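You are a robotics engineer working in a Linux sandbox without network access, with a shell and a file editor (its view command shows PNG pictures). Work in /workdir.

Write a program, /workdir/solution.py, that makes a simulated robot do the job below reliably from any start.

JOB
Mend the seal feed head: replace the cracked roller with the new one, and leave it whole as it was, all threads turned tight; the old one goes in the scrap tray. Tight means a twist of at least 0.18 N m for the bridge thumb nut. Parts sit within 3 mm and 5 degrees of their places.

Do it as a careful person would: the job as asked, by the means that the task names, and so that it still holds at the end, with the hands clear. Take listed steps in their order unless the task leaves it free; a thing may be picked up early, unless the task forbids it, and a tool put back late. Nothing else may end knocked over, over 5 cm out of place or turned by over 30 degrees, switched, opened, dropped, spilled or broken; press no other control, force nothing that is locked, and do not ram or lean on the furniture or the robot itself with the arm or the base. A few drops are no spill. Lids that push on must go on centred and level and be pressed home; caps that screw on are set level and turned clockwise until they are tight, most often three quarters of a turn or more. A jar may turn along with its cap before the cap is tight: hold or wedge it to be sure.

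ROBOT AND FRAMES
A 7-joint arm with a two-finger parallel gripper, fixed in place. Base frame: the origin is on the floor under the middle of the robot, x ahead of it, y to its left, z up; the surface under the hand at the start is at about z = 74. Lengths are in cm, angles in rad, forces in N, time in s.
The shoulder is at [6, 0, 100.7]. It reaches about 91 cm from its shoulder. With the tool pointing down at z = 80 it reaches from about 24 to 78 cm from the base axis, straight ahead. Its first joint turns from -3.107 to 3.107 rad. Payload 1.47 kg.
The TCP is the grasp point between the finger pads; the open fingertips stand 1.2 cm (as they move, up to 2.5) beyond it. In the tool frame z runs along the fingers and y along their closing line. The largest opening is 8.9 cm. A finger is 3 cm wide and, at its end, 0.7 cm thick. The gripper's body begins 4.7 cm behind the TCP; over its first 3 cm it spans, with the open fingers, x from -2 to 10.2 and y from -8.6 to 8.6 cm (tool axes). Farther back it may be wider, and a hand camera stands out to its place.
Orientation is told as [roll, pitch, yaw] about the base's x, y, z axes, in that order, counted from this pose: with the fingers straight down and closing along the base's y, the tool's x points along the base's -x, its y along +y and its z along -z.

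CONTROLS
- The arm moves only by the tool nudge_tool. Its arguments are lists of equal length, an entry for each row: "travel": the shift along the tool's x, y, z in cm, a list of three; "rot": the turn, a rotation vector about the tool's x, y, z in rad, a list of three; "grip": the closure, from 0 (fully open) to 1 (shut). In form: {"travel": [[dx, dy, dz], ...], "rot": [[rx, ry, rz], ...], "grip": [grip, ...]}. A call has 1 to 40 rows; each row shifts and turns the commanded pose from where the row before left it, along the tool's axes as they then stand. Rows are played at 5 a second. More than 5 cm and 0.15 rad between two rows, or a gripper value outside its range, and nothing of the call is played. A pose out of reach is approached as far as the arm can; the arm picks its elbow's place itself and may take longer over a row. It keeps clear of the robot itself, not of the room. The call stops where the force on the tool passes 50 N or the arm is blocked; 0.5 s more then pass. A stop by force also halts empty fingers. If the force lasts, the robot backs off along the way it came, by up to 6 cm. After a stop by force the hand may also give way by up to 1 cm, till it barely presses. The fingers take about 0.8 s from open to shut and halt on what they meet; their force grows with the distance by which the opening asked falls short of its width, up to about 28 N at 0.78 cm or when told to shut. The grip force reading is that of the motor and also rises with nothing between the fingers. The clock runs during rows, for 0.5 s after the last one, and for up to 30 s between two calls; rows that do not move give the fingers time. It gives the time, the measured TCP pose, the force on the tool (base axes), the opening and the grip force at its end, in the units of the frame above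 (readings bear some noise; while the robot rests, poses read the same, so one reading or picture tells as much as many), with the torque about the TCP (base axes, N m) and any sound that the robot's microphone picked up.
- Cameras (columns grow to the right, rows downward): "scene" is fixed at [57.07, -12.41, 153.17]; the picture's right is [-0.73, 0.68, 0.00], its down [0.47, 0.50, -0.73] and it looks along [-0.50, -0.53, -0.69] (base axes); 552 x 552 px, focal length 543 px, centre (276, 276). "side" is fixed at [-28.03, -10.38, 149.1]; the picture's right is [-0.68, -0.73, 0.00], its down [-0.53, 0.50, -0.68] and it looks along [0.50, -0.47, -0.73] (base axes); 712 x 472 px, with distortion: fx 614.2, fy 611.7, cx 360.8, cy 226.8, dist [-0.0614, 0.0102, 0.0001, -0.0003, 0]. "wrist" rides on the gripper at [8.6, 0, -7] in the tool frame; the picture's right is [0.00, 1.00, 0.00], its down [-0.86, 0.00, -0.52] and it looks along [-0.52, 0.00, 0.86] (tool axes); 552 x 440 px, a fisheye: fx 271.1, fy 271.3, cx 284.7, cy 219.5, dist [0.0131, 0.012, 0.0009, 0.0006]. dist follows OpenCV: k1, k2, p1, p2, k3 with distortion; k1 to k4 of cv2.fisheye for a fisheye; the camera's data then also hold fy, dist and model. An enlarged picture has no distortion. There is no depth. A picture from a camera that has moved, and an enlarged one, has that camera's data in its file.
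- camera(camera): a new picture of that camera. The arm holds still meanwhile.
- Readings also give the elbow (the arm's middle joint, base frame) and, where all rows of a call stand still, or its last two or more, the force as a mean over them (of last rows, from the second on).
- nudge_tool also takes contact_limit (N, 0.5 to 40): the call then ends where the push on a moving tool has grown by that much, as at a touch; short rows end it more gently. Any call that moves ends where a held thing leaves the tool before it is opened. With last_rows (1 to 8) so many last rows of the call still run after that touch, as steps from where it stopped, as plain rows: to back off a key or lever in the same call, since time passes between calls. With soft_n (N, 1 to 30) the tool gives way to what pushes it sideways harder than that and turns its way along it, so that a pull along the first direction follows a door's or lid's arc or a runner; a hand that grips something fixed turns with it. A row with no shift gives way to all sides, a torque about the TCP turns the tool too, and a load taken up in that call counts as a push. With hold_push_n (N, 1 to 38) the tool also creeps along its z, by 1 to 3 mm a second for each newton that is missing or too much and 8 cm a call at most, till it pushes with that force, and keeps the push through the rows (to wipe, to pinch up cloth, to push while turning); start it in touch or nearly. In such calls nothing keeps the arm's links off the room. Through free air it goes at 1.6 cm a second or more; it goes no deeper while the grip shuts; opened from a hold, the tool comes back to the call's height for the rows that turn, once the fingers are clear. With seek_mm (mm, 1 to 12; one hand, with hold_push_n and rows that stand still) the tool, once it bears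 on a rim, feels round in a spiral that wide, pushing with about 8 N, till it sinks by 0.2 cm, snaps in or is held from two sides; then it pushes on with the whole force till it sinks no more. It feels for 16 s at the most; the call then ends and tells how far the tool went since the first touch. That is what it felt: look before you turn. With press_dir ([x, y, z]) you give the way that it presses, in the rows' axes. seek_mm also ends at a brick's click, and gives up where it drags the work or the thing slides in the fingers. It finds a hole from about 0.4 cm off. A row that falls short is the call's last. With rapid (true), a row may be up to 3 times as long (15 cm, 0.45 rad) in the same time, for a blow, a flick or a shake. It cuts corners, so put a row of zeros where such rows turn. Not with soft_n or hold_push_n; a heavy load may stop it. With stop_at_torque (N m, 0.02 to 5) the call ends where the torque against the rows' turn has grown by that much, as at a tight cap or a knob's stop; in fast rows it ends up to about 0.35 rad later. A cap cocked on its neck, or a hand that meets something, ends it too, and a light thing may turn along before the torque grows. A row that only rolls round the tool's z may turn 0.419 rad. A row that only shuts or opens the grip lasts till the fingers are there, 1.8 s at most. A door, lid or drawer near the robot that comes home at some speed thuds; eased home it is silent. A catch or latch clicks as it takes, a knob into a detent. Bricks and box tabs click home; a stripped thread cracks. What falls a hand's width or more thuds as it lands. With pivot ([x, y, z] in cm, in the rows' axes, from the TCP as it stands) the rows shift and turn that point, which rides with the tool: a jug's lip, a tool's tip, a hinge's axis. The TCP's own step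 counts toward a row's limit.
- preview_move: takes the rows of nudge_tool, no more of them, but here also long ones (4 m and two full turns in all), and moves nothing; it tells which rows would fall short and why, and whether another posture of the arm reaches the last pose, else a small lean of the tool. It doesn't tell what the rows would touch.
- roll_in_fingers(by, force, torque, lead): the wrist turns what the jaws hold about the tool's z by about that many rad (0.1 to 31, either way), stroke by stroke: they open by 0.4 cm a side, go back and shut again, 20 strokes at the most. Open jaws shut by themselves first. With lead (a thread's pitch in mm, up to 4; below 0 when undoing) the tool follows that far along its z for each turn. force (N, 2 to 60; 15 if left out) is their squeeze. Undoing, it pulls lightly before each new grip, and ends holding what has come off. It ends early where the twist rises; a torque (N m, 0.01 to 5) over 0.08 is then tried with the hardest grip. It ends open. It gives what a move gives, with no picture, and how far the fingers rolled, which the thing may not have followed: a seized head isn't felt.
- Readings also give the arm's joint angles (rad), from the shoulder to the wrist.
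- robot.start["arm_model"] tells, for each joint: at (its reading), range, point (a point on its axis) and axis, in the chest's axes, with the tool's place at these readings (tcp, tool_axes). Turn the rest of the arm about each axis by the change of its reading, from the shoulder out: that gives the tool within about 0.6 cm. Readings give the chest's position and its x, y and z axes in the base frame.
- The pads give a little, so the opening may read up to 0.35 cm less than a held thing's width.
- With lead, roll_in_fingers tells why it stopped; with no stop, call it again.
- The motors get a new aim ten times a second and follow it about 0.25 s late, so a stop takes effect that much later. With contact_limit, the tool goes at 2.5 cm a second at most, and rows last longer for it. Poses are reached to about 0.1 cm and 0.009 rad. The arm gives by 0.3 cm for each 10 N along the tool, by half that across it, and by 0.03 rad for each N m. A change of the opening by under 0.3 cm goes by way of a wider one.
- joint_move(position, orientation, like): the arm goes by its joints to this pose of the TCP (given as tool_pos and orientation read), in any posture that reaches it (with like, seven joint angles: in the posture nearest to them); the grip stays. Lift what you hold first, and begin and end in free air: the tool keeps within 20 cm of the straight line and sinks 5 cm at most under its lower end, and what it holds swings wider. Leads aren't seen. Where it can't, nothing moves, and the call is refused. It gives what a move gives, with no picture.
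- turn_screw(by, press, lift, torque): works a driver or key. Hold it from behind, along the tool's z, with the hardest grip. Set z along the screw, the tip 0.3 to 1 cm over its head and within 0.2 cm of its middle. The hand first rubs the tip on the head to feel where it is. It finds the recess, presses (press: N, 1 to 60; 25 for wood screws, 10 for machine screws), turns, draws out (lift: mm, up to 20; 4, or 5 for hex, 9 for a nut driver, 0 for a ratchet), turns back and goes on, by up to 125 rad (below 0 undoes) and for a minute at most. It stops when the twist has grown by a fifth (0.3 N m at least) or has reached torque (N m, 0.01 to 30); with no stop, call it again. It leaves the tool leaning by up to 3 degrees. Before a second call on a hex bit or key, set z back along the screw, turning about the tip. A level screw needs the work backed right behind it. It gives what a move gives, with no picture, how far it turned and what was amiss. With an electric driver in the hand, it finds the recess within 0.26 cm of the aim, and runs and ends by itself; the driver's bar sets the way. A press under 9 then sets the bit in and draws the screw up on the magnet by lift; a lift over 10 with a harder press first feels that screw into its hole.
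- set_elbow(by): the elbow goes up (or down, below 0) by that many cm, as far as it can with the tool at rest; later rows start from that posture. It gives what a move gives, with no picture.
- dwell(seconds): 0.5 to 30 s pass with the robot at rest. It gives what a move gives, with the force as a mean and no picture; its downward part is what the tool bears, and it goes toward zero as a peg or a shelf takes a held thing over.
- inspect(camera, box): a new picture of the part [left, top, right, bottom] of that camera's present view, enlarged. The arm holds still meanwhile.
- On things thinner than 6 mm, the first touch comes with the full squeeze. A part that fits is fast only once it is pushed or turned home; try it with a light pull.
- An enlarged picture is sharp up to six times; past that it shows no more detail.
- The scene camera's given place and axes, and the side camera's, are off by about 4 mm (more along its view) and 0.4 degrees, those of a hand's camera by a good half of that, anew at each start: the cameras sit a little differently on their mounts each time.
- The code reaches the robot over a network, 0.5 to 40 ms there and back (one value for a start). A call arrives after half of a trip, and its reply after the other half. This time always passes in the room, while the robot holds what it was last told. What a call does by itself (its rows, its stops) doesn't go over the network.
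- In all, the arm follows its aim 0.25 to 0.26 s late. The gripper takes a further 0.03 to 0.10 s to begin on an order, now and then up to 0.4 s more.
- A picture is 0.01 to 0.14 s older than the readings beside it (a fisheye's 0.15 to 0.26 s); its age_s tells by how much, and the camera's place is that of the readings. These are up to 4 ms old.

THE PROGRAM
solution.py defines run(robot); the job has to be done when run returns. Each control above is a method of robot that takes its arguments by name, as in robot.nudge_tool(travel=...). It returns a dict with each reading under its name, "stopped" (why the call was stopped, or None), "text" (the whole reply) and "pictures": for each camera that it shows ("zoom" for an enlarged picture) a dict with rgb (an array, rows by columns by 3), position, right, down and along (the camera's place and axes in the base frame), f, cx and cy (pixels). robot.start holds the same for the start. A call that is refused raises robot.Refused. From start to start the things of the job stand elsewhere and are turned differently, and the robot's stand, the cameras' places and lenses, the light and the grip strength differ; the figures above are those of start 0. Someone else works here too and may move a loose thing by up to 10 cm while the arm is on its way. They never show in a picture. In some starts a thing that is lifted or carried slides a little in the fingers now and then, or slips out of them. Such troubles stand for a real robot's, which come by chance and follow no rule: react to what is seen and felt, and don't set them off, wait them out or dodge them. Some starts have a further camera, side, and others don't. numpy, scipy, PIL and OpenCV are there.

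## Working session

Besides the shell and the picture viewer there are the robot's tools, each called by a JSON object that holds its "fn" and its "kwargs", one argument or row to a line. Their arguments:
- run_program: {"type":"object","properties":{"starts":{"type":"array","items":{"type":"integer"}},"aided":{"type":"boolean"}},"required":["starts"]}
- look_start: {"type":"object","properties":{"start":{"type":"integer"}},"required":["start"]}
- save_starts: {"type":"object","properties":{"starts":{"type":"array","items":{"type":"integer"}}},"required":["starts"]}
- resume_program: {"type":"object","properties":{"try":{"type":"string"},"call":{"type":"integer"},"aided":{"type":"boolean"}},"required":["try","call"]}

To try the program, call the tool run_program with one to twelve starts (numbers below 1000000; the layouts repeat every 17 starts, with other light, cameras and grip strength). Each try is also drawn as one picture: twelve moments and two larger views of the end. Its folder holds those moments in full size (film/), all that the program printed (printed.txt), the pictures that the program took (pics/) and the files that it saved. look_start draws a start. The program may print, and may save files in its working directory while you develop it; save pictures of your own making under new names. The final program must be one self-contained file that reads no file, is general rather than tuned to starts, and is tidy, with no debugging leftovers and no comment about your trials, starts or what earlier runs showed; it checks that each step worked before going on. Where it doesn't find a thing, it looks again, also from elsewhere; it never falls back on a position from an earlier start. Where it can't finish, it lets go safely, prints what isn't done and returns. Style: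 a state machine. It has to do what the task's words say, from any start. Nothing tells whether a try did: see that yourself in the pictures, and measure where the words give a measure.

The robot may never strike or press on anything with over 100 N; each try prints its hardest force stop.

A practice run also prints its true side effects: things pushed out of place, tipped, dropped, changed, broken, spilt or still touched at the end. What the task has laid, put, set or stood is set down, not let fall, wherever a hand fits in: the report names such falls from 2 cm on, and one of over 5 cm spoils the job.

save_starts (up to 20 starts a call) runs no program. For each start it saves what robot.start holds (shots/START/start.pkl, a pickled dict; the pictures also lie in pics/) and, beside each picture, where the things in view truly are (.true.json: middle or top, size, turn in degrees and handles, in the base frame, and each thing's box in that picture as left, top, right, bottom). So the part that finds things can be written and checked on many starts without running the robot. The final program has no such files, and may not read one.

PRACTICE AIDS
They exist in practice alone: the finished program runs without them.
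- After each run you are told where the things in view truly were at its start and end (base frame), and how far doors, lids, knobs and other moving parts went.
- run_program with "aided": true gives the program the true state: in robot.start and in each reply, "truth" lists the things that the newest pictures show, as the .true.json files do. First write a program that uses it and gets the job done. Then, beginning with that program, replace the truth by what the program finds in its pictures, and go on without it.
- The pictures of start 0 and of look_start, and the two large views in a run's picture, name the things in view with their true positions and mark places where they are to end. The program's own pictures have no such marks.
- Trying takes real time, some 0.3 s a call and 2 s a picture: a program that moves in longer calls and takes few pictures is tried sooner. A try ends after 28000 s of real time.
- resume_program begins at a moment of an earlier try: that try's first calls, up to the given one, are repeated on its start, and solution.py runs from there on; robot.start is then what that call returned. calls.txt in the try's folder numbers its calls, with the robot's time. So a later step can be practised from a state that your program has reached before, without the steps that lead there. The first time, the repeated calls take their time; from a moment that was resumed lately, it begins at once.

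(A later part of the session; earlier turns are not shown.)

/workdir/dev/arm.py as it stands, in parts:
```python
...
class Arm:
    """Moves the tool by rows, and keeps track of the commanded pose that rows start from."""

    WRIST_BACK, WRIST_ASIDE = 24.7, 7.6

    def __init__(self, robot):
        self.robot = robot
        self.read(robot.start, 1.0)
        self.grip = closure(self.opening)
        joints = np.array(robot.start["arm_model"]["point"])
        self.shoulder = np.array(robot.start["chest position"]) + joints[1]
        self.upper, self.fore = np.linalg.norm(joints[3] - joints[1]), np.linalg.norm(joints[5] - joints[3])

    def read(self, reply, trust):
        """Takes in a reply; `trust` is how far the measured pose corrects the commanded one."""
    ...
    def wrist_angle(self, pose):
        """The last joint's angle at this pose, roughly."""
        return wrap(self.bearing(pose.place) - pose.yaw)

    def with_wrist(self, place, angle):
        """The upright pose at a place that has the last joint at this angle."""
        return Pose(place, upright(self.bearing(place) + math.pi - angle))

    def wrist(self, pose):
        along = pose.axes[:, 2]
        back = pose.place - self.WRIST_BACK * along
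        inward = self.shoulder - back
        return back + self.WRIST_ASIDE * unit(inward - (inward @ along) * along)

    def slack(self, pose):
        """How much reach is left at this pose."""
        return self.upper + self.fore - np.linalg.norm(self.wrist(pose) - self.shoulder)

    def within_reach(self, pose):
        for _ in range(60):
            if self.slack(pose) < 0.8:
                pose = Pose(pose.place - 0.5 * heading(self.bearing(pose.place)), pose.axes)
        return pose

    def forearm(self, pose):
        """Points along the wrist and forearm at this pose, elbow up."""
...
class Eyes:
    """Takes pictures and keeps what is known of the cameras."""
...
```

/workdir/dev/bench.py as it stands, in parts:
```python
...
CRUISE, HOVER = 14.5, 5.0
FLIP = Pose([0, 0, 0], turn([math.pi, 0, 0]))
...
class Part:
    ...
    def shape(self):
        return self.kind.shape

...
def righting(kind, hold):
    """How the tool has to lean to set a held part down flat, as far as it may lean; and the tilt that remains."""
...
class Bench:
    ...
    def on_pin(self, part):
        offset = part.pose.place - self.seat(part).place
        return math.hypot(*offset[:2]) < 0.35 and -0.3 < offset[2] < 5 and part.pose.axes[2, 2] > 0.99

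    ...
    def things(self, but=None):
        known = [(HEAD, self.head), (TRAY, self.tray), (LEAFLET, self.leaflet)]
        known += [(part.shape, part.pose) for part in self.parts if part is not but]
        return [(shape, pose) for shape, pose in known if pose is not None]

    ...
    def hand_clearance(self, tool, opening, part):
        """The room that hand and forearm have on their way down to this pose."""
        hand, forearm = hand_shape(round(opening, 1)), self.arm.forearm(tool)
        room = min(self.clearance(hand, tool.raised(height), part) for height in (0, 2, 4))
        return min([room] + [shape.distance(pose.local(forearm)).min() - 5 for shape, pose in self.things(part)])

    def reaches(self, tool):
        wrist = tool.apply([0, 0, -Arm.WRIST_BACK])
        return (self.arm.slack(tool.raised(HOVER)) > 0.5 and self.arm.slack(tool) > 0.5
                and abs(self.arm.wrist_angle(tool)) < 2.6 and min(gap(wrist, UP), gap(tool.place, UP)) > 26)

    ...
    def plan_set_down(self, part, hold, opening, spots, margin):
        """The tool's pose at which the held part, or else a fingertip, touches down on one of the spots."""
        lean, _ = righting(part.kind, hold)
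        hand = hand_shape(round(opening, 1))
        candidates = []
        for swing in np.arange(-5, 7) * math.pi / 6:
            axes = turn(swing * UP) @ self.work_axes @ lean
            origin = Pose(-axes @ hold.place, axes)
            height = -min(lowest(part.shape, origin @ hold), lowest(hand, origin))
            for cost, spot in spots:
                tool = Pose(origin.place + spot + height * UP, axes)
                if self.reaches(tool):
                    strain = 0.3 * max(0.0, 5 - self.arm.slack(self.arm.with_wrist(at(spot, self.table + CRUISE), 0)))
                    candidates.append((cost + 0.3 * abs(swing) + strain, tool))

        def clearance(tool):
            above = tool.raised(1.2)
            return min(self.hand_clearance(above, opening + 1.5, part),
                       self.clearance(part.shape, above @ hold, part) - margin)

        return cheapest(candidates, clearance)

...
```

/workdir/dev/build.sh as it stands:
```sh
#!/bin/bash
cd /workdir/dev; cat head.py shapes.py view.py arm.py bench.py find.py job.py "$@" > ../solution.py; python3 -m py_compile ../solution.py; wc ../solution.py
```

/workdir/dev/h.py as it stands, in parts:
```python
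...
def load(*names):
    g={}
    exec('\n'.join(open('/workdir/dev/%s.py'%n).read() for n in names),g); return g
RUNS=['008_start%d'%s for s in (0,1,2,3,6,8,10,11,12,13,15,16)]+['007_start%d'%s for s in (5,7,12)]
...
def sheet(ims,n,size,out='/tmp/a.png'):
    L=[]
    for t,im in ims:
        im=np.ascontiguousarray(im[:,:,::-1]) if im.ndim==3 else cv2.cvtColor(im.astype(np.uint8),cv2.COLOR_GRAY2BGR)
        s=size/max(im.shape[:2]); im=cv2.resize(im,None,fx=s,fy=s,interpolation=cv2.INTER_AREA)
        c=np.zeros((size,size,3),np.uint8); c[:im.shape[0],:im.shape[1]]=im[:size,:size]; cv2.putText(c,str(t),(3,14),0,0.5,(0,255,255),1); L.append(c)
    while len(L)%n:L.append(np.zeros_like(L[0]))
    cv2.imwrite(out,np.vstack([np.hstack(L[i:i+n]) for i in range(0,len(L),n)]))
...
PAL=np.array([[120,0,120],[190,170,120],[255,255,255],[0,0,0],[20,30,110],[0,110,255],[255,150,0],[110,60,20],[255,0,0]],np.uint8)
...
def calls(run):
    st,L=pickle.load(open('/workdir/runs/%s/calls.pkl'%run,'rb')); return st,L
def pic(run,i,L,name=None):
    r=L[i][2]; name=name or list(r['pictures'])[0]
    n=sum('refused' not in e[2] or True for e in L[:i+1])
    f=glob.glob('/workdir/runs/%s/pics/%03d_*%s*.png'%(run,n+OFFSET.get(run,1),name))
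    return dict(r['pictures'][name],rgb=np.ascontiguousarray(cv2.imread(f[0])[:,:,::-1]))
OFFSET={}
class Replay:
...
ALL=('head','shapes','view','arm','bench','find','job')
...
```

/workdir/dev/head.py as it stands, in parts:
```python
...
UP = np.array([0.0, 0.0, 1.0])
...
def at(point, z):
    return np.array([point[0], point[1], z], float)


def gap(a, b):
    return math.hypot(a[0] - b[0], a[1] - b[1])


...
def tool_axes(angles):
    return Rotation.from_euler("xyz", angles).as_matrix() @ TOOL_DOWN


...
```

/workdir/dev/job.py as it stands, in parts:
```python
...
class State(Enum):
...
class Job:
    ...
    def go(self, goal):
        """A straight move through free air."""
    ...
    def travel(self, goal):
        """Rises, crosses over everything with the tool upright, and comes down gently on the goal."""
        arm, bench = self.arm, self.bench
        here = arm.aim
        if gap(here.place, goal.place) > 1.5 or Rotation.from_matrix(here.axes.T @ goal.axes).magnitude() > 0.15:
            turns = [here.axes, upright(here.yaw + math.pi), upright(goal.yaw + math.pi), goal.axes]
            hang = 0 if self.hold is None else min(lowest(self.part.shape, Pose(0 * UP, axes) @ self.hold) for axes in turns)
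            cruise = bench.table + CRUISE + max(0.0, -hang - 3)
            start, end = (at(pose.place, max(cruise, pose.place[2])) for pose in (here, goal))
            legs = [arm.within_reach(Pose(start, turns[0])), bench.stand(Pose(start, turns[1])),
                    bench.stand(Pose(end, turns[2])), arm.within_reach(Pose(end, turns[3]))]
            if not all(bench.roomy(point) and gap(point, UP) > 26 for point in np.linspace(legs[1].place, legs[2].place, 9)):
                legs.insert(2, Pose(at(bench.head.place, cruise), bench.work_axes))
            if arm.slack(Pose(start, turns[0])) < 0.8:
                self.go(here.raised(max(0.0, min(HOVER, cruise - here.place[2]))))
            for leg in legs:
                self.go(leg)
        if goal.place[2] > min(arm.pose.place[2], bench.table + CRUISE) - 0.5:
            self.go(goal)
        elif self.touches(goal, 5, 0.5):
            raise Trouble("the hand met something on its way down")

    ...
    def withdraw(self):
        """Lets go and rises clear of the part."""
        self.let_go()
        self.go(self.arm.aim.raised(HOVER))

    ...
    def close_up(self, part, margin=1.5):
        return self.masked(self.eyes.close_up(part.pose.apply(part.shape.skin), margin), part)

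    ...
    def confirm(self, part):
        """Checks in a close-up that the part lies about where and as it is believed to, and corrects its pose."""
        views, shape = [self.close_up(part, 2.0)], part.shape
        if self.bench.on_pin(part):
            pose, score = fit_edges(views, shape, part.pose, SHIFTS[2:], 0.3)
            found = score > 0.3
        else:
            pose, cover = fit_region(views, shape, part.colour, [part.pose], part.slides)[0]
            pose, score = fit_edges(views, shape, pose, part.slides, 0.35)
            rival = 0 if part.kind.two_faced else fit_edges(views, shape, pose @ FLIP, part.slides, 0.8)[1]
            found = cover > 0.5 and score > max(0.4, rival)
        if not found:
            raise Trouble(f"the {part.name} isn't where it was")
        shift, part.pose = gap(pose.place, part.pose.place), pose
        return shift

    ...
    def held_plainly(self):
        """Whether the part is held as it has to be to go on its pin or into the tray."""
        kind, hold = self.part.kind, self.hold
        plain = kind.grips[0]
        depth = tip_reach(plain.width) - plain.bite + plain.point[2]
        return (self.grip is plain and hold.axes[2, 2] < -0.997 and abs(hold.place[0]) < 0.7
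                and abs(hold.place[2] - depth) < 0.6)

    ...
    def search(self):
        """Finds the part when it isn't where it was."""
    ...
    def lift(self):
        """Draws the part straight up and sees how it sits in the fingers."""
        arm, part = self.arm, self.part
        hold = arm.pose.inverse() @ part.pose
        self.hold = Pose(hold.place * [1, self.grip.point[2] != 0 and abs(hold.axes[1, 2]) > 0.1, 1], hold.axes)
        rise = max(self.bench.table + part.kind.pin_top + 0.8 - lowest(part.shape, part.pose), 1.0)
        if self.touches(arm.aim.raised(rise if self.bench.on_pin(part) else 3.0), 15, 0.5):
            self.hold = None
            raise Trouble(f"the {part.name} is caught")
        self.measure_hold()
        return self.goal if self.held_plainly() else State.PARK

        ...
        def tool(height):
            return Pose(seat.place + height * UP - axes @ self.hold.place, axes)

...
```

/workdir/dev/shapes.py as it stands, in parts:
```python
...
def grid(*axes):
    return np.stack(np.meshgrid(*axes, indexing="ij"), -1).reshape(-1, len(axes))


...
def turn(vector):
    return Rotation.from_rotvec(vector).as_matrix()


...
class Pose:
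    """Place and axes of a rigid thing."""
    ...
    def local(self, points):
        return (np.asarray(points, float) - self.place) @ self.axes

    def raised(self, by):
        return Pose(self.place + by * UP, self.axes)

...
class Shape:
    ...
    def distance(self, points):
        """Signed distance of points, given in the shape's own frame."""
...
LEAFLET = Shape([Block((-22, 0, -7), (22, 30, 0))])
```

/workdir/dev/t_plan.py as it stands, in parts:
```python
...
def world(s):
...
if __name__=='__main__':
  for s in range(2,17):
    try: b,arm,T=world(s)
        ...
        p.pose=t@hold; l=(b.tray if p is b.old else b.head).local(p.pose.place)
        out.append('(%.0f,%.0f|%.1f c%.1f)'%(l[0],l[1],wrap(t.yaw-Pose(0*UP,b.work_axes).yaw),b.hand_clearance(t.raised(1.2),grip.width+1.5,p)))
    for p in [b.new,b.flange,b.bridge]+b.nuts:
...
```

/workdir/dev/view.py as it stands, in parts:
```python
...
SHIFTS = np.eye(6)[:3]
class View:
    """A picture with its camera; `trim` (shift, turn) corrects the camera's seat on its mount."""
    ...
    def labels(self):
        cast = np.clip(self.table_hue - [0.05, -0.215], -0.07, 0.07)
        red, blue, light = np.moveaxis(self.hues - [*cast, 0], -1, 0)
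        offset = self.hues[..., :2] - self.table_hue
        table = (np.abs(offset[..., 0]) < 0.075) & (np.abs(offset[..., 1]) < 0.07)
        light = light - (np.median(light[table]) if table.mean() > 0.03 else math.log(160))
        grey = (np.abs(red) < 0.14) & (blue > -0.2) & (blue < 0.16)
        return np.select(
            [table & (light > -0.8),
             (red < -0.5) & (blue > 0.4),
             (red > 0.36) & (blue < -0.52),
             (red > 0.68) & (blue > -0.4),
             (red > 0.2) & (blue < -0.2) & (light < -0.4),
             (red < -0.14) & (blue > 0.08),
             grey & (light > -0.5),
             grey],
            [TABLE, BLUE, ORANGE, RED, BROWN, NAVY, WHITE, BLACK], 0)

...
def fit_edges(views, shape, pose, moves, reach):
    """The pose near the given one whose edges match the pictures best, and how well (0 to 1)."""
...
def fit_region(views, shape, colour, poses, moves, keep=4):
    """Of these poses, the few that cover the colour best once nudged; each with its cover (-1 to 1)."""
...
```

View /tmp/a.png

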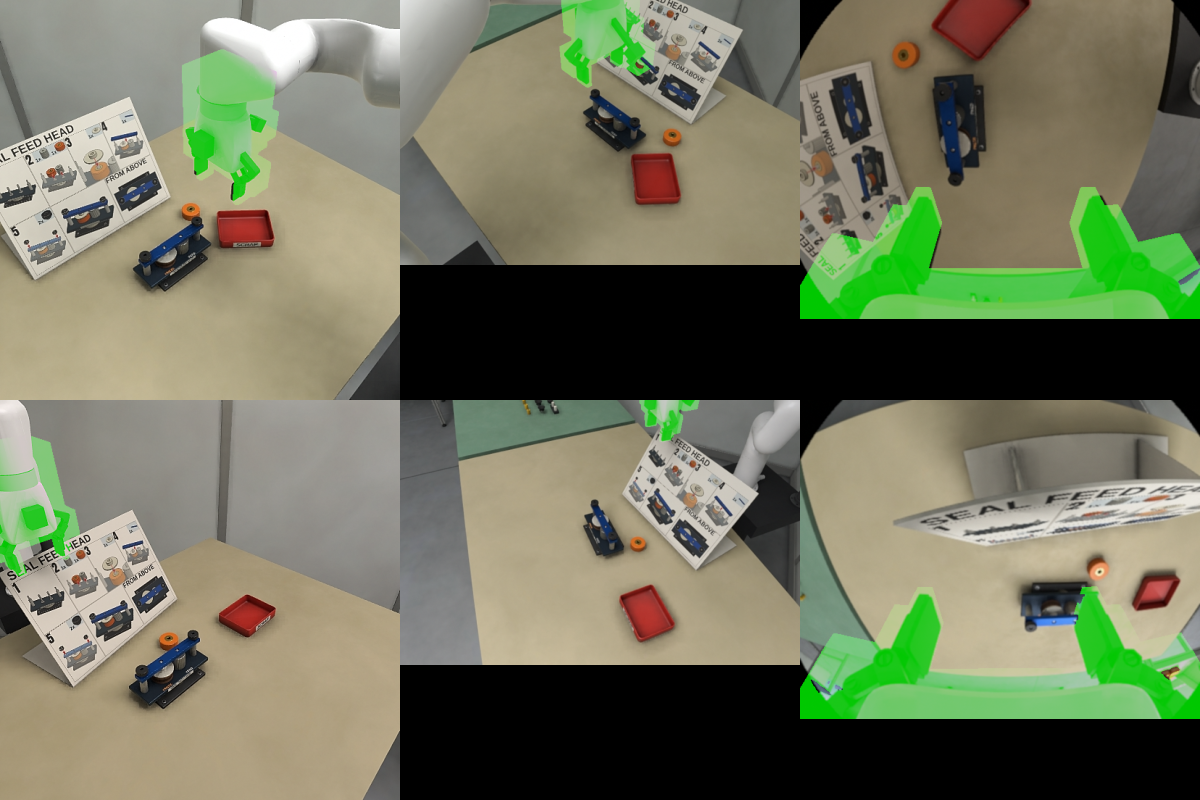

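```bash
cd /workdir/dev; python3 - <<'E'
s=open('h.py').read()
a=s.index("    n=sum('refused'"); b=s.index("    return dict(r['pictures'][name]")
s=s[:a]+"""    F=sorted((f for f in glob.glob('/workdir/runs/%s/pics/*.png'%run) if not f.split('/')[-1].startswith('000_')),key=lambda f:int(f.split('/')[-1].split('_')[0]))
    f=[F[sum(len(e[2].get('pictures') or {}) for e in L[:i])]]
"""+s[b:]
open('h.py','w').write(s)
E
rm -f /tmp/a.png; python3 - <<'E'
from h import *
g=load(*ALL); globals().update(g)
ims=[]
for run,idx in (('013_start0',(270,275)),):
    st,L=calls(run); R=Replay(run); e=Eyes(R,Arm(R)); print(len(glob.glob('../runs/%s/pics/*.png'%run)),sum(len(e[2].get('pictures') or {}) for e in L))
    for i in idx:
        p=pic(run,i,L); v=View(p,table_hue=e.table_hues['wrist']); ims+=[(i,p['rgb']),('',PAL[v.labels])]
run='013_start8'; st,L=calls(run); R=Replay(run); e=Eyes(R,Arm(R))
I=[i for i,c in enumerate(L) if c[0] in('inspect','camera') and i>225]; print(I)
for i in (244,267,294,320):
    p=pic(run,i,L); v=View(p,table_hue=e.table_hues['wrist']); ims+=[(i,p['rgb']),('',PAL[v.labels])]
sheet(ims,4,330)
for i in list(range(239,250))+list(range(325,332)): r=L[i][2]; print(i,L[i][0],len(L[i][1].get('travel',[])),r['tool_pos'],r['orientation'],r['joint angles'],r['elbow'],r['opening'],(r['stopped'] or '')[:60])
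E
```

```text
74 71
[230, 234, 238, 244, 251, 252, 253, 256, 259, 262, 267, 272, 273, 274, 277, 280, 283, 288, 294, 299, 300, 301, 304, 307, 310, 315, 320, 324]
239 nudge_tool 20 [68.43, 35.15, 78.68] [-0.003, -0.002, -3.138] [0.489, 1.185, 0.061, 0.71, -0.056, 1.248, 0.527] [31.45, 13.86, 106.81] 5.01 
240 nudge_tool 13 [68.48, 35.2, 77.1] [-0.002, -0.002, -3.138] [0.49, 1.211, 0.059, 0.705, -0.056, 1.225, 0.527] [31.64, 13.98, 105.82] 5.01 stopped in row 12: the force on the tool changed by as much 
241 nudge_tool 1 [68.48, 35.2, 77.09] [-0.002, -0.002, -3.138] [0.49, 1.211, 0.059, 0.705, -0.056, 1.225, 0.527] [31.64, 13.98, 105.82] 6.51 
242 nudge_tool 3 [68.44, 35.24, 82.11] [-0.002, -0.002, -3.138] [0.492, 1.166, 0.059, 0.648, -0.054, 1.33, 0.525] [31.3, 14.03, 107.44] 6.51 
243 dwell 0 [68.44, 35.23, 82.08] [-0.002, -0.002, -3.138] [0.492, 1.166, 0.059, 0.648, -0.054, 1.33, 0.525] [31.3, 14.03, 107.44] 6.51 Traceback (most recent call last):
  File "<stdin>", line 13, in <module>
KeyError: 'tool_pos'
```

View /tmp/a.png

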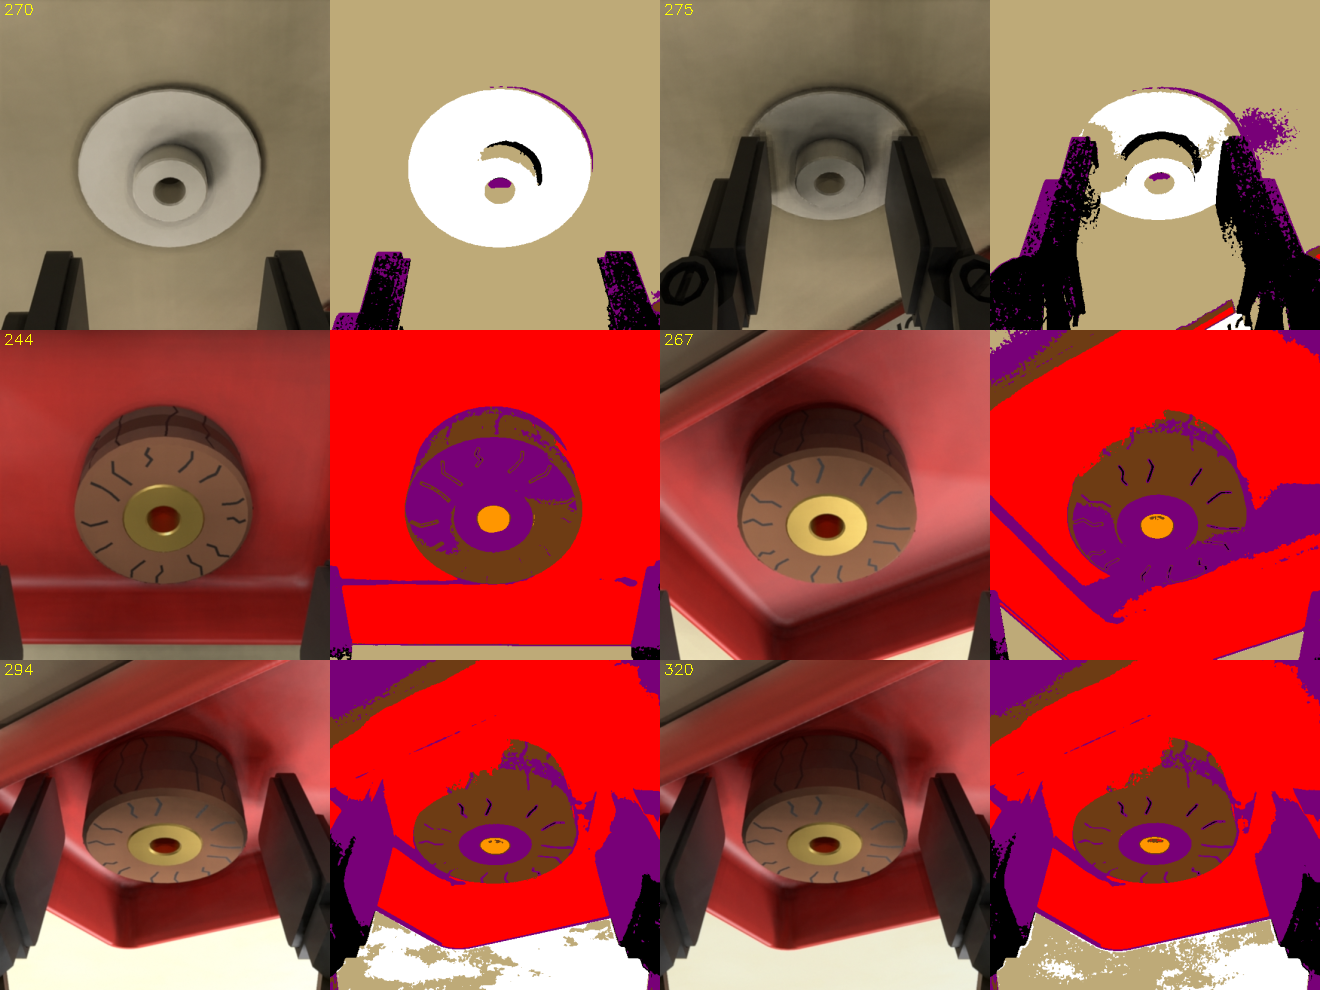

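```bash
cd /workdir/dev; python3 - <<'E'
from h import *
g=load(*ALL); globals().update(g)
run='013_start8'; st,L=calls(run)
for i in list(range(230,250))+list(range(325,332)):
    r=L[i][2]
    if L[i][0]=='nudge_tool': print(i,len(L[i][1].get('travel',[])),r['tool_pos'],r['orientation'][2],r['joint angles'],r['elbow'],r['opening'],(r['stopped'] or '')[:60])
print(L[246][2]['text'][:600]); print(np.round(L[246][1]['travel'],2)[:3],np.round(L[246][1]['rot'],2)[:2])
print(st['arm_model']['point'], st['arm_model']['range'])
print(open('/workdir/runs/013_start8/trace.txt').read()[:300])
E
ls ../runs/013_start8/film
```

```text
231 1 [69.96, 2.46, 80.17] -1.573 [-0.162, 0.78, 0.274, 1.424, -0.234, 0.97, -1.4] [30.33, -2.54, 118.3] 5.01 
232 12 [70.01, 2.5, 85.86] -1.573 [-0.166, 0.709, 0.29, 1.375, -0.213, 1.089, -1.412] [28.87, -2.58, 119.55] 5.01 
235 2 [69.94, 2.46, 88.54] -1.573 [-0.168, 0.677, 0.295, 1.346, -0.202, 1.148, -1.419] [28.27, -2.44, 120.3] 5.01 
236 12 [67.06, 34.39, 88.47] -3.14 [0.483, 0.99, 0.066, 0.782, -0.052, 1.37, 0.529] [29.94, 13.06, 112.43] 5.01 
239 20 [68.43, 35.15, 78.68] -3.138 [0.489, 1.185, 0.061, 0.71, -0.056, 1.248, 0.527] [31.45, 13.86, 106.81] 5.01 
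240 13 [68.48, 35.2, 77.1] -3.138 [0.49, 1.211, 0.059, 0.705, -0.056, 1.225, 0.527] [31.64, 13.98, 105.82] 5.01 stopped in row 12: the force on the tool changed by as much 
241 1 [68.48, 35.2, 77.09] -3.138 [0.49, 1.211, 0.059, 0.705, -0.056, 1.225, 0.527] [31.64, 13.98, 105.82] 6.51 
242 3 [68.44, 35.24, 82.11] -3.138 [0.492, 1.166, 0.059, 0.648, -0.054, 1.33, 0.525] [31.3, 14.03, 107.44] 6.51 
245 3 [68.53, 34.87, 87.88] -3.141 [0.503, 1.258, 0.049, 0.314, -0.049, 1.557, 0.517] [31.91, 14.42, 104.97] 6.51 
246 2 [68.59, 34.78, 88.3] 3.14 [0.503, 1.244, 0.047, 0.328, -0.052, 1.555, 0.518] [31.8, 14.3, 105.34] 6.51 stopped in row 2: the arm was blocked (upper arm on somethin
247 2 [67.74, 34.35, 88.54] 3.14 [0.485, 1.011, 0.065, 0.747, -0.065, 1.37, 0.532] [30.37, 13.18, 111.77] 6.51 
248 2 [67.32, 34.08, 88.43] 3.14 [0.478, 0.988, 0.068, 0.789, -0.059, 1.361, 0.529] [30.33, 12.93, 112.3] 6.51 
249 5 [64.98, 33.25, 98.03] -2.63 [0.454, 0.867, 0.148, 0.728, -0.113, 1.552, 0.04] [28.78, 12.0, 115.55] 6.51 
325 4 [68.2, 35.33, 88.64] -0.522 [0.377, 1.002, 0.415, 0.827, -0.497, 1.318, -1.901] [30.44, 11.79, 112.49] 4.99 
326 3 [66.96, 34.56, 88.66] -0.522 [0.328, 1.03, 0.471, 0.766, -0.405, 1.41, -1.967] [31.29, 11.08, 111.75] 4.99 
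327 19 [60.04, -16.93, 88.72] -1.576 [-0.501, 0.403, 0.227, 1.759, -0.106, 0.988, -1.798] [20.81, -6.9, 125.73] 4.99 
328 2 [60.01, -16.8, 88.67] -1.571 [-0.428, 0.377, 0.192, 1.803, -0.25, 0.948, -1.677] [20.61, -5.5, 125.88] 4.99 
329 21 [59.97, -16.71, 83.86] -1.571 [-0.417, 0.449, 0.176, 1.845, -0.281, 0.843, -1.642] [22.31, -5.88, 125.12] 0.0 stopped in row 12: the held thing left the tool; the command
330 1 [60.03, -16.76, 83.91] -1.571 [-0.417, 0.449, 0.176, 1.843, -0.281, 0.843, -1.642] [22.42, -6.57, 124.74] 6.46 
331 5 [60.04, -16.65, 98.12] -1.571 [-0.422, 0.291, 0.202, 1.646, -0.206, 1.185, -1.724] [18.64, -4.38, 127.27] 6.46 
time_s: 376.8
tool_pos: [68.59, 34.78, 88.3]
orientation: [0.0, 0.016, 3.14]
force: [0.0, -1.3, 1.8]
ft_torque: [0.03, 0.01, 0.04]
opening: 6.51
grip_force: 0.1
joint angles: [0.503, 1.244, 0.047, 0.328, -0.052, 1.555, 0.518]
elbow: [31.8, 14.3, 105.34]
joints allow a turn about the tool's z of: [2.618, -3.665]
the forearm leant on something, up to 41 N
chest position: [-0.03, -0.02, 100.7]
chest axes: [[1.0, 0.0, 0.0005], [0.0, 1.0, 0.0001], [-0.0005, -0.0001, 1.0]]
hardest press of base, trunk or arm so far: 49 N
stops so far: 1
stopped in row 2: the arm was blocked (upper arm on something o
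[[-1.37  0.38 -0.63]
 [ 0.    0.    0.  ]] [[-0.   -0.01 -0.  ]
 [ 0.    0.    0.  ]]
[[6.0, 0.0, 0.0], [6.0, 0.0, 0.0], [-0.26, 5.28, 28.13], [4.66, 4.05, 29.46], [38.34, -5.71, 27.51], [38.34, -5.71, 27.51], [45.58, -8.02, 17.81]] [[-3.05433, 3.05433], [-2.02458, 2.05949], [-3.05433, 3.05433], [-0.05236, 3.15905], [-3.05433, 3.05433], [-1.65806, 3.10669], [-3.05433, 3.05433]]
   0 SURVEY None 0.0 cpu 1
   5    find_leaflet [51.312  8.679 74.   ] 1.75
   5 MEASURE None 9.9 cpu 3
  27    cal [-0.094 -0.208 -0.061  0.002 -0.    -0.003] [70.017  4.948 73.99 ] 1.57 0.011
  27    find_tray [69.336 37.097 73.99 ] 1.571
  27 NEXT None 39.2 cpu 8
  27 GRASP first nut 39.2 cpu 8
 
00_0s.png
01_26s.png
02_56s.png
03_82s.png
04_109s.png
05_139s.png
06_185s.png
07_234s.png
08_290s.png
09_360s.png
10_485s.png
11_588s.png
```

```bash
cd /workdir/dev; cat > ed.py <<'E'
def ed(name,*pairs):
    p='/workdir/dev/%s.py'%name; s=open(p).read()
    for a,b in zip(pairs[::2],pairs[1::2]):
        assert s.count(a)==1,(s.count(a),a)
        s=s.replace(a,b)
    open(p,'w').write(s)
E
python3 - <<'E'
from ed import ed
ed('view','(red > 0.2) & (blue < -0.2) & (light < -0.4),','(red > np.where(light < -0.4, 0.2, 0.3)) & (blue < -0.2),')
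ed('arm','    WRIST_BACK, WRIST_ASIDE = 24.7, 7.6\n','    WRIST_BACK, WRIST_ASIDE = 24.7, 7.6\n    RESERVE = 0.9\n',
'''        """How much reach is left at this pose."""
        return self.upper + self.fore - np.linalg.norm(self.wrist(pose) - self.shoulder)''',
'''        """How much reach is left at this pose, short of the full stretch at which the elbow sags."""
        return self.upper + self.fore - self.RESERVE - np.linalg.norm(self.wrist(pose) - self.shoulder)''',
'if self.slack(pose) < 0.8:','if self.slack(pose) < 0:')
ed('bench','''        return min([room] + [shape.distance(pose.local(forearm)).min() - 5 for shape, pose in self.things(part)])''',
'''        arm_room = min(shape.distance(pose.local(forearm)).min() for shape, pose in self.things(part))
        return min(room, 0.35 * (arm_room - 6))''',
'''(self.arm.slack(tool.raised(HOVER)) > 0.5 and self.arm.slack(tool) > 0.5
                and abs(self.arm.wrist_angle(tool)) < 2.6 and min(gap(wrist, UP), gap(tool.place, UP)) > 26)''',
'''(min(self.arm.slack(tool), self.arm.slack(tool.raised(HOVER))) > 0
                and abs(self.arm.wrist_angle(tool)) < 2.6 and min(gap(wrist, UP), gap(tool.place, UP)) > 26)''',
'''        for swing in np.arange(-5, 7) * math.pi / 6:
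            axes = turn(swing * UP) @ self.work_axes @ lean
''','''        for swing, pitch in grid(np.arange(-5, 7) * math.pi / 6, [0, -0.2, 0.2] if margin == 0 else [0]):
            axes = turn(swing * UP) @ self.work_axes @ turn([0, pitch, 0]) @ lean
''',
'''                    strain = 0.3 * max(0.0, 5 - self.arm.slack(self.arm.with_wrist(at(spot, self.table + CRUISE), 0)))
                    candidates.append((cost + 0.3 * abs(swing) + strain, tool))''',
'''                    strain = 0.3 * max(0.0, 4 - self.arm.slack(tool.raised(CRUISE - HOVER)))
                    candidates.append((cost + 0.3 * abs(swing) + 8 * abs(pitch) + strain, tool))''')
ed('job','''            if arm.slack(Pose(start, turns[0])) < 0.8:
                self.go(here.raised(max(0.0, min(HOVER, cruise - here.place[2]))))
''','''            if arm.slack(Pose(start, turns[0])) < 0 and here.place[2] < cruise - HOVER:
                legs.insert(0, arm.within_reach(here.raised(3.0)))
''',
'''        views, shape = [self.close_up(part, 2.0)], part.shape
        if self.bench.on_pin(part):
            pose, score = fit_edges(views, shape, part.pose, SHIFTS[2:], 0.3)
            found = score > 0.3
        else:
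            pose, cover = fit_region(views, shape, part.colour, [part.pose], part.slides)[0]
            pose, score = fit_edges(views, shape, pose, part.slides, 0.35)
            rival = 0 if part.kind.two_faced else fit_edges(views, shape, pose @ FLIP, part.slides, 0.8)[1]
            found = cover > 0.5 and score > max(0.4, rival)
        if not found:
''','''        views, shape, least = [self.close_up(part, 2.0)], part.shape, 0.38
        if self.bench.on_pin(part):
            pose, score = fit_edges(views, shape, part.pose, SHIFTS[2:], 0.3)
        else:
            guesses = part.pose, fit_region(views, shape, part.colour, [part.pose], part.slides)[0][0]
            pose, score = max((fit_edges(views, shape, guess, part.slides, 0.4) for guess in guesses),
                              key=lambda fit: fit[1])
            if not part.kind.two_faced:
                least = max(least, fit_edges(views, shape, pose @ FLIP, part.slides, 0.8)[1])
        if score < least:
''',
'''        return self.goal if self.held_plainly() else State.PARK''',
'''        if self.goal is State.SCRAP:
            return State.SCRAP if righting(part.kind, self.hold)[1] < 0.2 else State.PARK
        return self.goal if self.held_plainly() else State.PARK''',
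'to go on its pin or into the tray."""','to go on its pin."""',
'''        self.go(self.arm.aim.raised(HOVER))''','''        self.go(self.arm.within_reach(self.arm.aim.raised(HOVER)))''')
E
sed -i 's/range(2,17)/(7,8,12,16)/' t_plan.py; sed -i "s/out.append('(%.0f,%.0f|%.1f c%.1f)'%(l\[0\],l\[1\],/out.append('(%.0f,%.0f|p%.1f %.1f c%.1f)'%(l[0],l[1],tool_angles(t.axes)[1],/" t_plan.py; python3 t_plan.py; python3 - <<'E'
from t_plan import *
for s,run in ((8,'013_start8'),):
    b,arm,T=world(s); st,L=calls(run); W=[]
    for c in L:
        r=c[2]
        if c[0]=='nudge_tool':
            p=Pose(r['tool_pos'],tool_axes(r['orientation'])); f=arm.forearm(p)
            W.append((LEAFLET.distance(b.leaflet.local(f)).min(),LEAFLET.distance(b.leaflet.local(r['elbow'])),*(f[-1]-r['elbow']),arm.slack(p),*p.place))
    W=np.array(W); print(W[np.argsort(W[:,0])][:40:3].round(1))
E
```

```text
7 7s (0,12|p0.0 0.0 c3.2) (6,12|p0.0 0.0 c3.4) (0,20|p0.0 0.0 c3.5) (14,8|p0.0 0.0 c3.3) (0,0|p0.0 0.0 c1.5) [0.45 6.7 c1.6] [0.00 3.8 c3.2] [0.00 4.1 c3.1] [0.00 4.2 c2.8] [0.00 4.2 c2.8]
8 11s (-0,-12|p0.0 0.0 c1.3) (6,-10|p0.0 0.0 c1.5) (24,-2|p0.0 0.0 c1.6) (-18,-8|p0.0 0.0 c2.2) (0,0|p0.2 -1.0 c1.4) [0.00 6.7 c1.6] [0.00 3.8 c2.0] [0.00 4.1 c1.4] [0.00 4.2 c1.1] [0.00 4.2 c1.3]
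12 15s (-4,-10|p0.0 0.0 c2.1) (-10,-10|p0.0 0.0 c2.4) (24,-2|p0.0 0.0 c1.9) (20,-10|p0.0 0.0 c1.8) (0,0|p0.0 -1.0 c1.2) [0.00 6.7 c1.3] [0.00 3.8 c1.6] [0.00 4.1 c1.7] [0.00 4.2 c1.6] [0.00 4.2 c1.6]
16 7s (-0,12|p0.0 0.0 c3.2) (-6,12|p0.0 0.0 c3.6) (-0,20|p0.0 0.0 c3.5) (10,12|p0.0 0.0 c3.9) (0,0|p0.0 -0.5 c1.8) [0.30 6.7 c1.8] [0.00 3.8 c3.0] [0.00 4.1 c3.1] [0.00 4.2 c2.8] [0.00 4.2 c2.8]
[[  5.3   6.7  -0.1   0.4   0.3  -0.2  68.5  35.2  77.1]
 [  7.1   8.3  -0.    0.2  -0.   -0.4  68.4  35.2  82.1]
 [  7.8  10.1  -1.7   3.2   0.6   1.8  68.2  35.2  77.1]
 [  7.9  10.1  -1.8   3.1   0.7   1.8  68.2  35.3  77.2]
 [  9.1  27.9  -0.4   4.1   0.   19.3  58.1   5.   76.8]
 [  9.2  27.4   0.7   3.6  -0.2  17.3  60.1  -4.9  76.8]
 [  9.4  11.   -1.8   2.9   0.9   1.7  68.3  35.3  80.2]
 [  9.9  18.7   0.7   2.9   0.5   6.9  68.  -19.1  76.7]
 [ 10.1  11.7  -1.9   2.8   0.7   1.5  68.4  35.3  82.2]
 [ 11.6  20.8  -1.6   4.2   0.5  11.   62.   23.   77. ]
 [ 11.9  12.2  -1.3   2.    0.5   0.2  67.1  34.5  88.6]
 [ 12.   29.4   0.    2.9   0.1  16.9  60.2  -5.   81.8]
 [ 12.1  13.4  -0.1   0.3  -0.    0.3  67.1  34.4  88.5]
 [ 12.2  12.3  -1.4   2.5   1.    0.3  67.   34.5  88.5]]
```

```bash
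cd /workdir/dev; ./build.sh wrap.py
```

```text
 1636  8502 76205 ../solution.py
```

{"fn": "run_program", "kwargs": {
  "starts": [0,7,8,12],
  "aided": true
}}

```text
start 0: the program ran to its end; ended at 786 s after 515 calls; force stops 0; side effects: none; picture: runs/014_start0/film.png
truly, at the start (base frame, cm): new roller middle [5.7, -69.4, 75.2], turned 152.0 degrees; knurled feed roller middle [17.5, -60.0, 79.3], turned -180.0 degrees; guide flange middle [22.5, -60.0, 80.5], turned 180.0 degrees; axle bridge middle [20.0, -60.0, 81.8], turned -180.0 degrees; bridge thumb nut middle [27.8, -60.0, 83.1], turned -180.0 degrees; bridge thumb nut middle [12.2, -60.0, 83.1], turned -180.0 degrees; cracked roller middle [22.5, -60.0, 78.7], turned 180.0 degrees; scrap top [-0.3, -55.0, 74.4], turned 139.0 degrees; scrap tray middle [-0.3, -55.0, 75.5], turned 139.0 degrees; leaflet middle [26.5, -87.8, 87.3], turned -180.0 degrees
truly, at the end (base frame, cm): new roller middle [22.5, -60.0, 78.7], turned 152.0 degrees; knurled feed roller middle [17.5, -60.0, 79.3], turned -180.0 degrees; guide flange middle [22.5, -60.0, 80.5], turned 180.0 degrees; axle bridge middle [19.9, -60.0, 81.8], turned 180.0 degrees; bridge thumb nut middle [27.8, -60.0, 83.1], turned 139.0 degrees; bridge thumb nut middle [12.2, -60.0, 83.1], turned -95.0 degrees; cracked roller middle [-0.4, -55.0, 75.6], turned -150.0 degrees; scrap top [-0.3, -55.0, 74.4], turned 139.0 degrees; scrap tray middle [-0.3, -55.0, 75.5], turned 139.0 degrees; leaflet middle [26.5, -87.8, 87.3], turned -180.0 degrees
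The feed head is mended.
END goals left 0 t 785.8 calls 515 cpu 57

start 7: the program ran to its end; ended at 622 s after 334 calls; force stops 0; side effects: none; picture: runs/014_start7/film.png
truly, at the start (base frame, cm): new roller middle [23.0, -77.1, 75.2], turned 93.0 degrees; knurled feed roller middle [22.5, -65.0, 79.3], turned -180.0 degrees; guide flange middle [27.5, -65.0, 80.5], turned 180.0 degrees; axle bridge middle [25.0, -65.0, 81.8], turned -180.0 degrees; bridge thumb nut middle [32.8, -65.0, 83.1], turned -180.0 degrees; bridge thumb nut middle [17.2, -65.0, 83.1], turned -180.0 degrees; cracked roller middle [27.5, -65.0, 78.7], turned 180.0 degrees; scrap top [7.9, -60.5, 74.4], turned 56.0 degrees
truly, at the end (base frame, cm): new roller middle [40.8, -45.0, 75.2], turned 103.0 degrees; knurled feed roller middle [22.5, -65.0, 79.3], turned -180.0 degrees; guide flange middle [43.0, -55.0, 74.6], turned -180.0 degrees; axle bridge middle [25.0, -45.0, 74.5], turned -180.0 degrees; bridge thumb nut middle [25.1, -53.0, 74.8], turned -141.0 degrees; bridge thumb nut middle [35.0, -55.1, 74.8], turned -113.0 degrees; cracked roller middle [7.6, -60.7, 75.6], turned -180.0 degrees; scrap top [7.9, -60.5, 74.4], turned 56.0 degrees; scrap tray middle [7.9, -60.5, 75.5], turned 56.0 degrees
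grasp: the fingers met something over the new roller
park: the hand met something on its way down
park: the hand met something on its way down
park: the hand met something on its way down
Not done: fit the new roller, fit the flange, fit the bridge, fit the first nut, fit the second nut.
END goals left 5 t 622.2 calls 334 cpu 133

start 8: the program ran to its end; ended at 842 s after 528 calls; force stops 0; side effects: none; picture: runs/014_start8/film.png
truly, at the start (base frame, cm): new roller middle [60.6, 13.2, 75.2], turned 151.0 degrees; knurled feed roller middle [70.0, 7.5, 79.3], turned 90.0 degrees; guide flange middle [70.0, 2.5, 80.5], turned 90.0 degrees; axle bridge middle [70.0, 5.0, 81.8], turned 90.0 degrees; bridge thumb nut middle [70.0, -2.8, 83.1], turned 90.0 degrees; bridge thumb nut middle [70.0, 12.8, 83.1], turned 90.0 degrees; cracked roller middle [70.0, 2.5, 78.7], turned 90.0 degrees; scrap top [69.2, 36.4, 74.4], turned 90.0 degrees; leaflet middle [41.9, 6.7, 87.3], turned 101.0 degrees
truly, at the end (base frame, cm): new roller middle [70.0, 2.4, 78.7], turned 106.0 degrees; knurled feed roller middle [70.0, 7.5, 79.3], turned 90.0 degrees; guide flange middle [70.1, 2.5, 80.5], turned 90.0 degrees; axle bridge middle [70.0, 5.0, 81.8], turned -90.0 degrees; bridge thumb nut middle [70.0, -2.8, 83.1], turned 170.0 degrees; bridge thumb nut middle [70.0, 12.8, 83.1], turned 159.0 degrees; cracked roller middle [69.1, 36.9, 75.6], turned 29.0 degrees; scrap top [69.2, 36.4, 74.4], turned 90.0 degrees; scrap tray middle [69.2, 36.4, 75.5], turned 90.0 degrees; leaflet middle [41.9, 6.7, 87.3], turned 101.0 degrees
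mount: the bridge slipped out of the fingers
The feed head is mended.
END goals left 0 t 841.8 calls 528 cpu 109

start 12: the program ran to its end; ended at 809 s after 549 calls; force stops 0; side effects: none; picture: runs/014_start12/film.png
truly, at the start (base frame, cm): new roller middle [60.4, -4.0, 75.2], turned -83.0 degrees; knurled feed roller middle [70.0, 7.5, 79.3], turned 90.0 degrees; guide flange middle [70.0, 2.5, 80.5], turned 90.0 degrees; axle bridge middle [70.0, 5.0, 81.8], turned 90.0 degrees; bridge thumb nut middle [70.0, -2.8, 83.1], turned 90.0 degrees; bridge thumb nut middle [70.0, 12.8, 83.1], turned 90.0 degrees; cracked roller middle [70.0, 2.5, 78.7], turned 90.0 degrees; scrap top [67.2, 26.5, 74.4], turned 79.0 degrees; leaflet middle [40.3, -0.7, 87.3], turned 100.0 degrees; scrap tray middle [67.2, 26.5, 75.5], turned 79.0 degrees
truly, at the end (base frame, cm): new roller middle [70.0, 2.4, 78.7], turned -53.0 degrees; knurled feed roller middle [70.0, 7.5, 79.3], turned 90.0 degrees; guide flange middle [70.0, 2.6, 80.5], turned 90.0 degrees; axle bridge middle [70.0, 4.9, 81.8], turned 90.0 degrees; bridge thumb nut middle [70.0, -2.8, 83.1], turned 168.0 degrees; bridge thumb nut middle [70.0, 12.8, 83.1], turned 160.0 degrees; cracked roller middle [67.2, 27.1, 75.6], turned 150.0 degrees; scrap top [67.2, 26.5, 74.4], turned 79.0 degrees; scrap tray middle [67.2, 26.5, 75.5], turned 79.0 degrees; leaflet middle [40.3, -0.7, 87.3], turned 100.0 degrees
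The feed head is mended.
END goals left 0 t 809.2 calls 549 cpu 58
```

```bash
cd /workdir/dev; cat >> h.py <<'E'
def show(run,a,b,L=None):
    L=L or calls(run)[1]
    for i in range(a,min(b,len(L))):
        n,k,r=L[i]
        if 'tool_pos' in r and n!='dwell': print(i,len(k.get('travel',[])),k.get('contact_limit',''),r['time_s'],*np.round(r['tool_pos'],2),'|',*np.round(r['orientation'],2),'| q7',round(r['joint angles'][6],1),'F',*r['force'],'o',r['opening'],(r['stopped'] or '')[11:52])
def trace(run,a=0,b=9999,only=None):
    import re
    for l in open('/workdir/runs/%s/trace.txt'%run):
        w=l.split()
        if w and w[0].isdigit() and a<=int(w[0])<=b and (only is None or re.search(only,l)): print(re.sub(r'\[ ','[',' '.join(w))[:140])
E
python3 - <<'E'
from h import *
trace('014_start7',240,only='[A-Z]{4}|locate'); show('014_start7',244,256); show('014_start7',272,290)
print(); trace('014_start8',300,360,only='[A-Z]{4}|locate')
for r in ('014_start0','014_start8','014_start12'):
    st,L=calls(r); T=[]
    for n,k,x in L:
        if n=='nudge_tool' and len(k['rot'])==1 and abs(k['rot'][0][2]-0.065)<1e-6: T.append(x['ft_torque'][2])
        elif T: print(r,T); T=[]
E
```

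```text
248 NEXT cracked roller 398.6 cpu 38
248 GRASP new roller 398.6 cpu 38
257 RECOVER new roller 414.9 cpu 39 the fingers met something over the new roller
257 SEARCH new roller 414.9 cpu 39
274 locate [29.999 -76.112 75.132] [0. 0. 1.] 0.966 0.559
274 GRASP new roller 435.5 cpu 76
285 LIFT new roller 483.4 cpu 77
288 PARK new roller 486.1 cpu 78
299 GRASP new roller 510.1 cpu 83
312 LIFT new roller 528.9 cpu 85
315 PARK new roller 531.8 cpu 85
321 RECOVER new roller 556.1 cpu 96 the hand met something on its way down
321 PARK new roller 556.1 cpu 96
326 RECOVER new roller 586.9 cpu 114 the hand met something on its way down
326 PARK new roller 586.9 cpu 114
331 RECOVER new roller 618.5 cpu 133 the hand met something on its way down
331 RETREAT new roller 618.5 cpu 133
244 3  397.5 7.6 -60.58 82.18 | 0.0 0.0 -3.14 | q7 -1.6 F 0.5 0.0 1.2 o 6.52 
248 3  401.4 7.54 -60.6 88.58 | -0.0 0.0 -3.14 | q7 -1.6 F 1.2 -0.3 -0.5 o 6.72 
249 11  404.1 21.31 -68.29 88.32 | 0.0 0.0 1.84 | q7 -0.1 F -0.3 -0.1 0.6 o 6.72 
250 4  405.4 22.98 -75.61 88.39 | 0.0 0.3 1.84 | q7 -0.2 F 0.2 0.1 0.2 o 6.72 
251 14 5 408.8 23.28 -76.93 81.8 | 0.0 0.3 1.84 | q7 -0.2 F 0.2 -0.5 -0.1 o 6.72 
254 4  411.8 23.09 -77.08 79.79 | 0.0 0.3 1.84 | q7 -0.2 F 0.1 0.4 -1.2 o 6.72 
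255 2  412.7 23.02 -77.22 79.89 | 0.0 0.3 1.84 | q7 -0.1 F 0.1 0.2 0.7 o 6.72 
274 18  469.6 27.18 -66.74 88.59 | 0.0 0.0 2.35 | q7 -0.5 F 0.3 0.5 0.4 o 6.72 
275 5  471.2 30.12 -75.81 88.35 | 0.0 0.44 2.36 | q7 -0.7 F 0.8 -1.2 -0.1 o 6.72 
276 13 5 474.3 30.14 -76.23 82.0 | 0.0 0.44 2.36 | q7 -0.7 F 0.5 -0.7 1.0 o 6.72 
279 4  477.3 30.13 -76.37 79.96 | -0.0 0.45 2.36 | q7 -0.7 F -0.6 -0.6 0.5 o 6.72 
280 6 5 479.1 30.1 -76.39 76.96 | -0.0 0.45 2.36 | q7 -0.7 F 0.9 0.3 -0.4 o 6.72 
281 2  480.0 30.1 -76.38 76.96 | -0.0 0.45 2.36 | q7 -0.7 F 0.3 0.0 1.0 o 6.72 
284 1  483.4 30.1 -76.39 76.97 | -0.0 0.45 2.36 | q7 -0.7 F 0.1 0.4 -0.7 o 4.95 
285 6 15 485.1 30.12 -76.36 79.97 | -0.0 0.45 2.36 | q7 -0.7 F -0.8 0.8 -1.2 o 4.95 
288 2  493.1 30.03 -76.27 83.04 | -0.0 0.45 2.36 | q7 -0.7 F 0.0 -0.1 -1.7 o 4.95 
289 4  494.5 30.04 -75.9 89.17 | -0.0 0.45 2.36 | q7 -0.7 F -0.7 -0.3 -1.0 o 4.95 

307 LIFT bridge 472.6 cpu 43
310 MOUNT bridge 475.4 cpu 44
312 RECOVER bridge 480.0 cpu 44 the bridge slipped out of the fingers
313 SEARCH bridge 481.1 cpu 44
327 locate [68.566 -14.11 74.514] [0. 0. 1.] 0.672 0.522
327 GRASP bridge 499.0 cpu 95
339 LIFT bridge 544.5 cpu 97
342 MOUNT bridge 547.2 cpu 98
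355 NEXT bridge 567.8 cpu 99
355 GRASP first nut 567.8 cpu 99
014_start0 [0.07, 0.08, 0.07, 0.07, 0.13, 0.15, 0.18, 0.11, 0.06, 0.21, 0.28, 0.35]
014_start0 [0.02, 0.08, 0.1, 0.1, 0.2, 0.18, 0.13, 0.14, 0.21, 0.1, 0.33, 0.42]
014_start8 [0.11, 0.11, 0.17, 0.23, 0.16, 0.27, 0.39]
014_start8 [0.14, 0.2, 0.26, 0.31, 0.4]
014_start12 [0.11, 0.16, 0.18, 0.2, 0.23, 0.29, 0.33]
014_start12 [0.15, 0.16, 0.21, 0.23, 0.32, 0.21, 0.16, 0.11, 0.08, 0.22, 0.21, 0.42]
```

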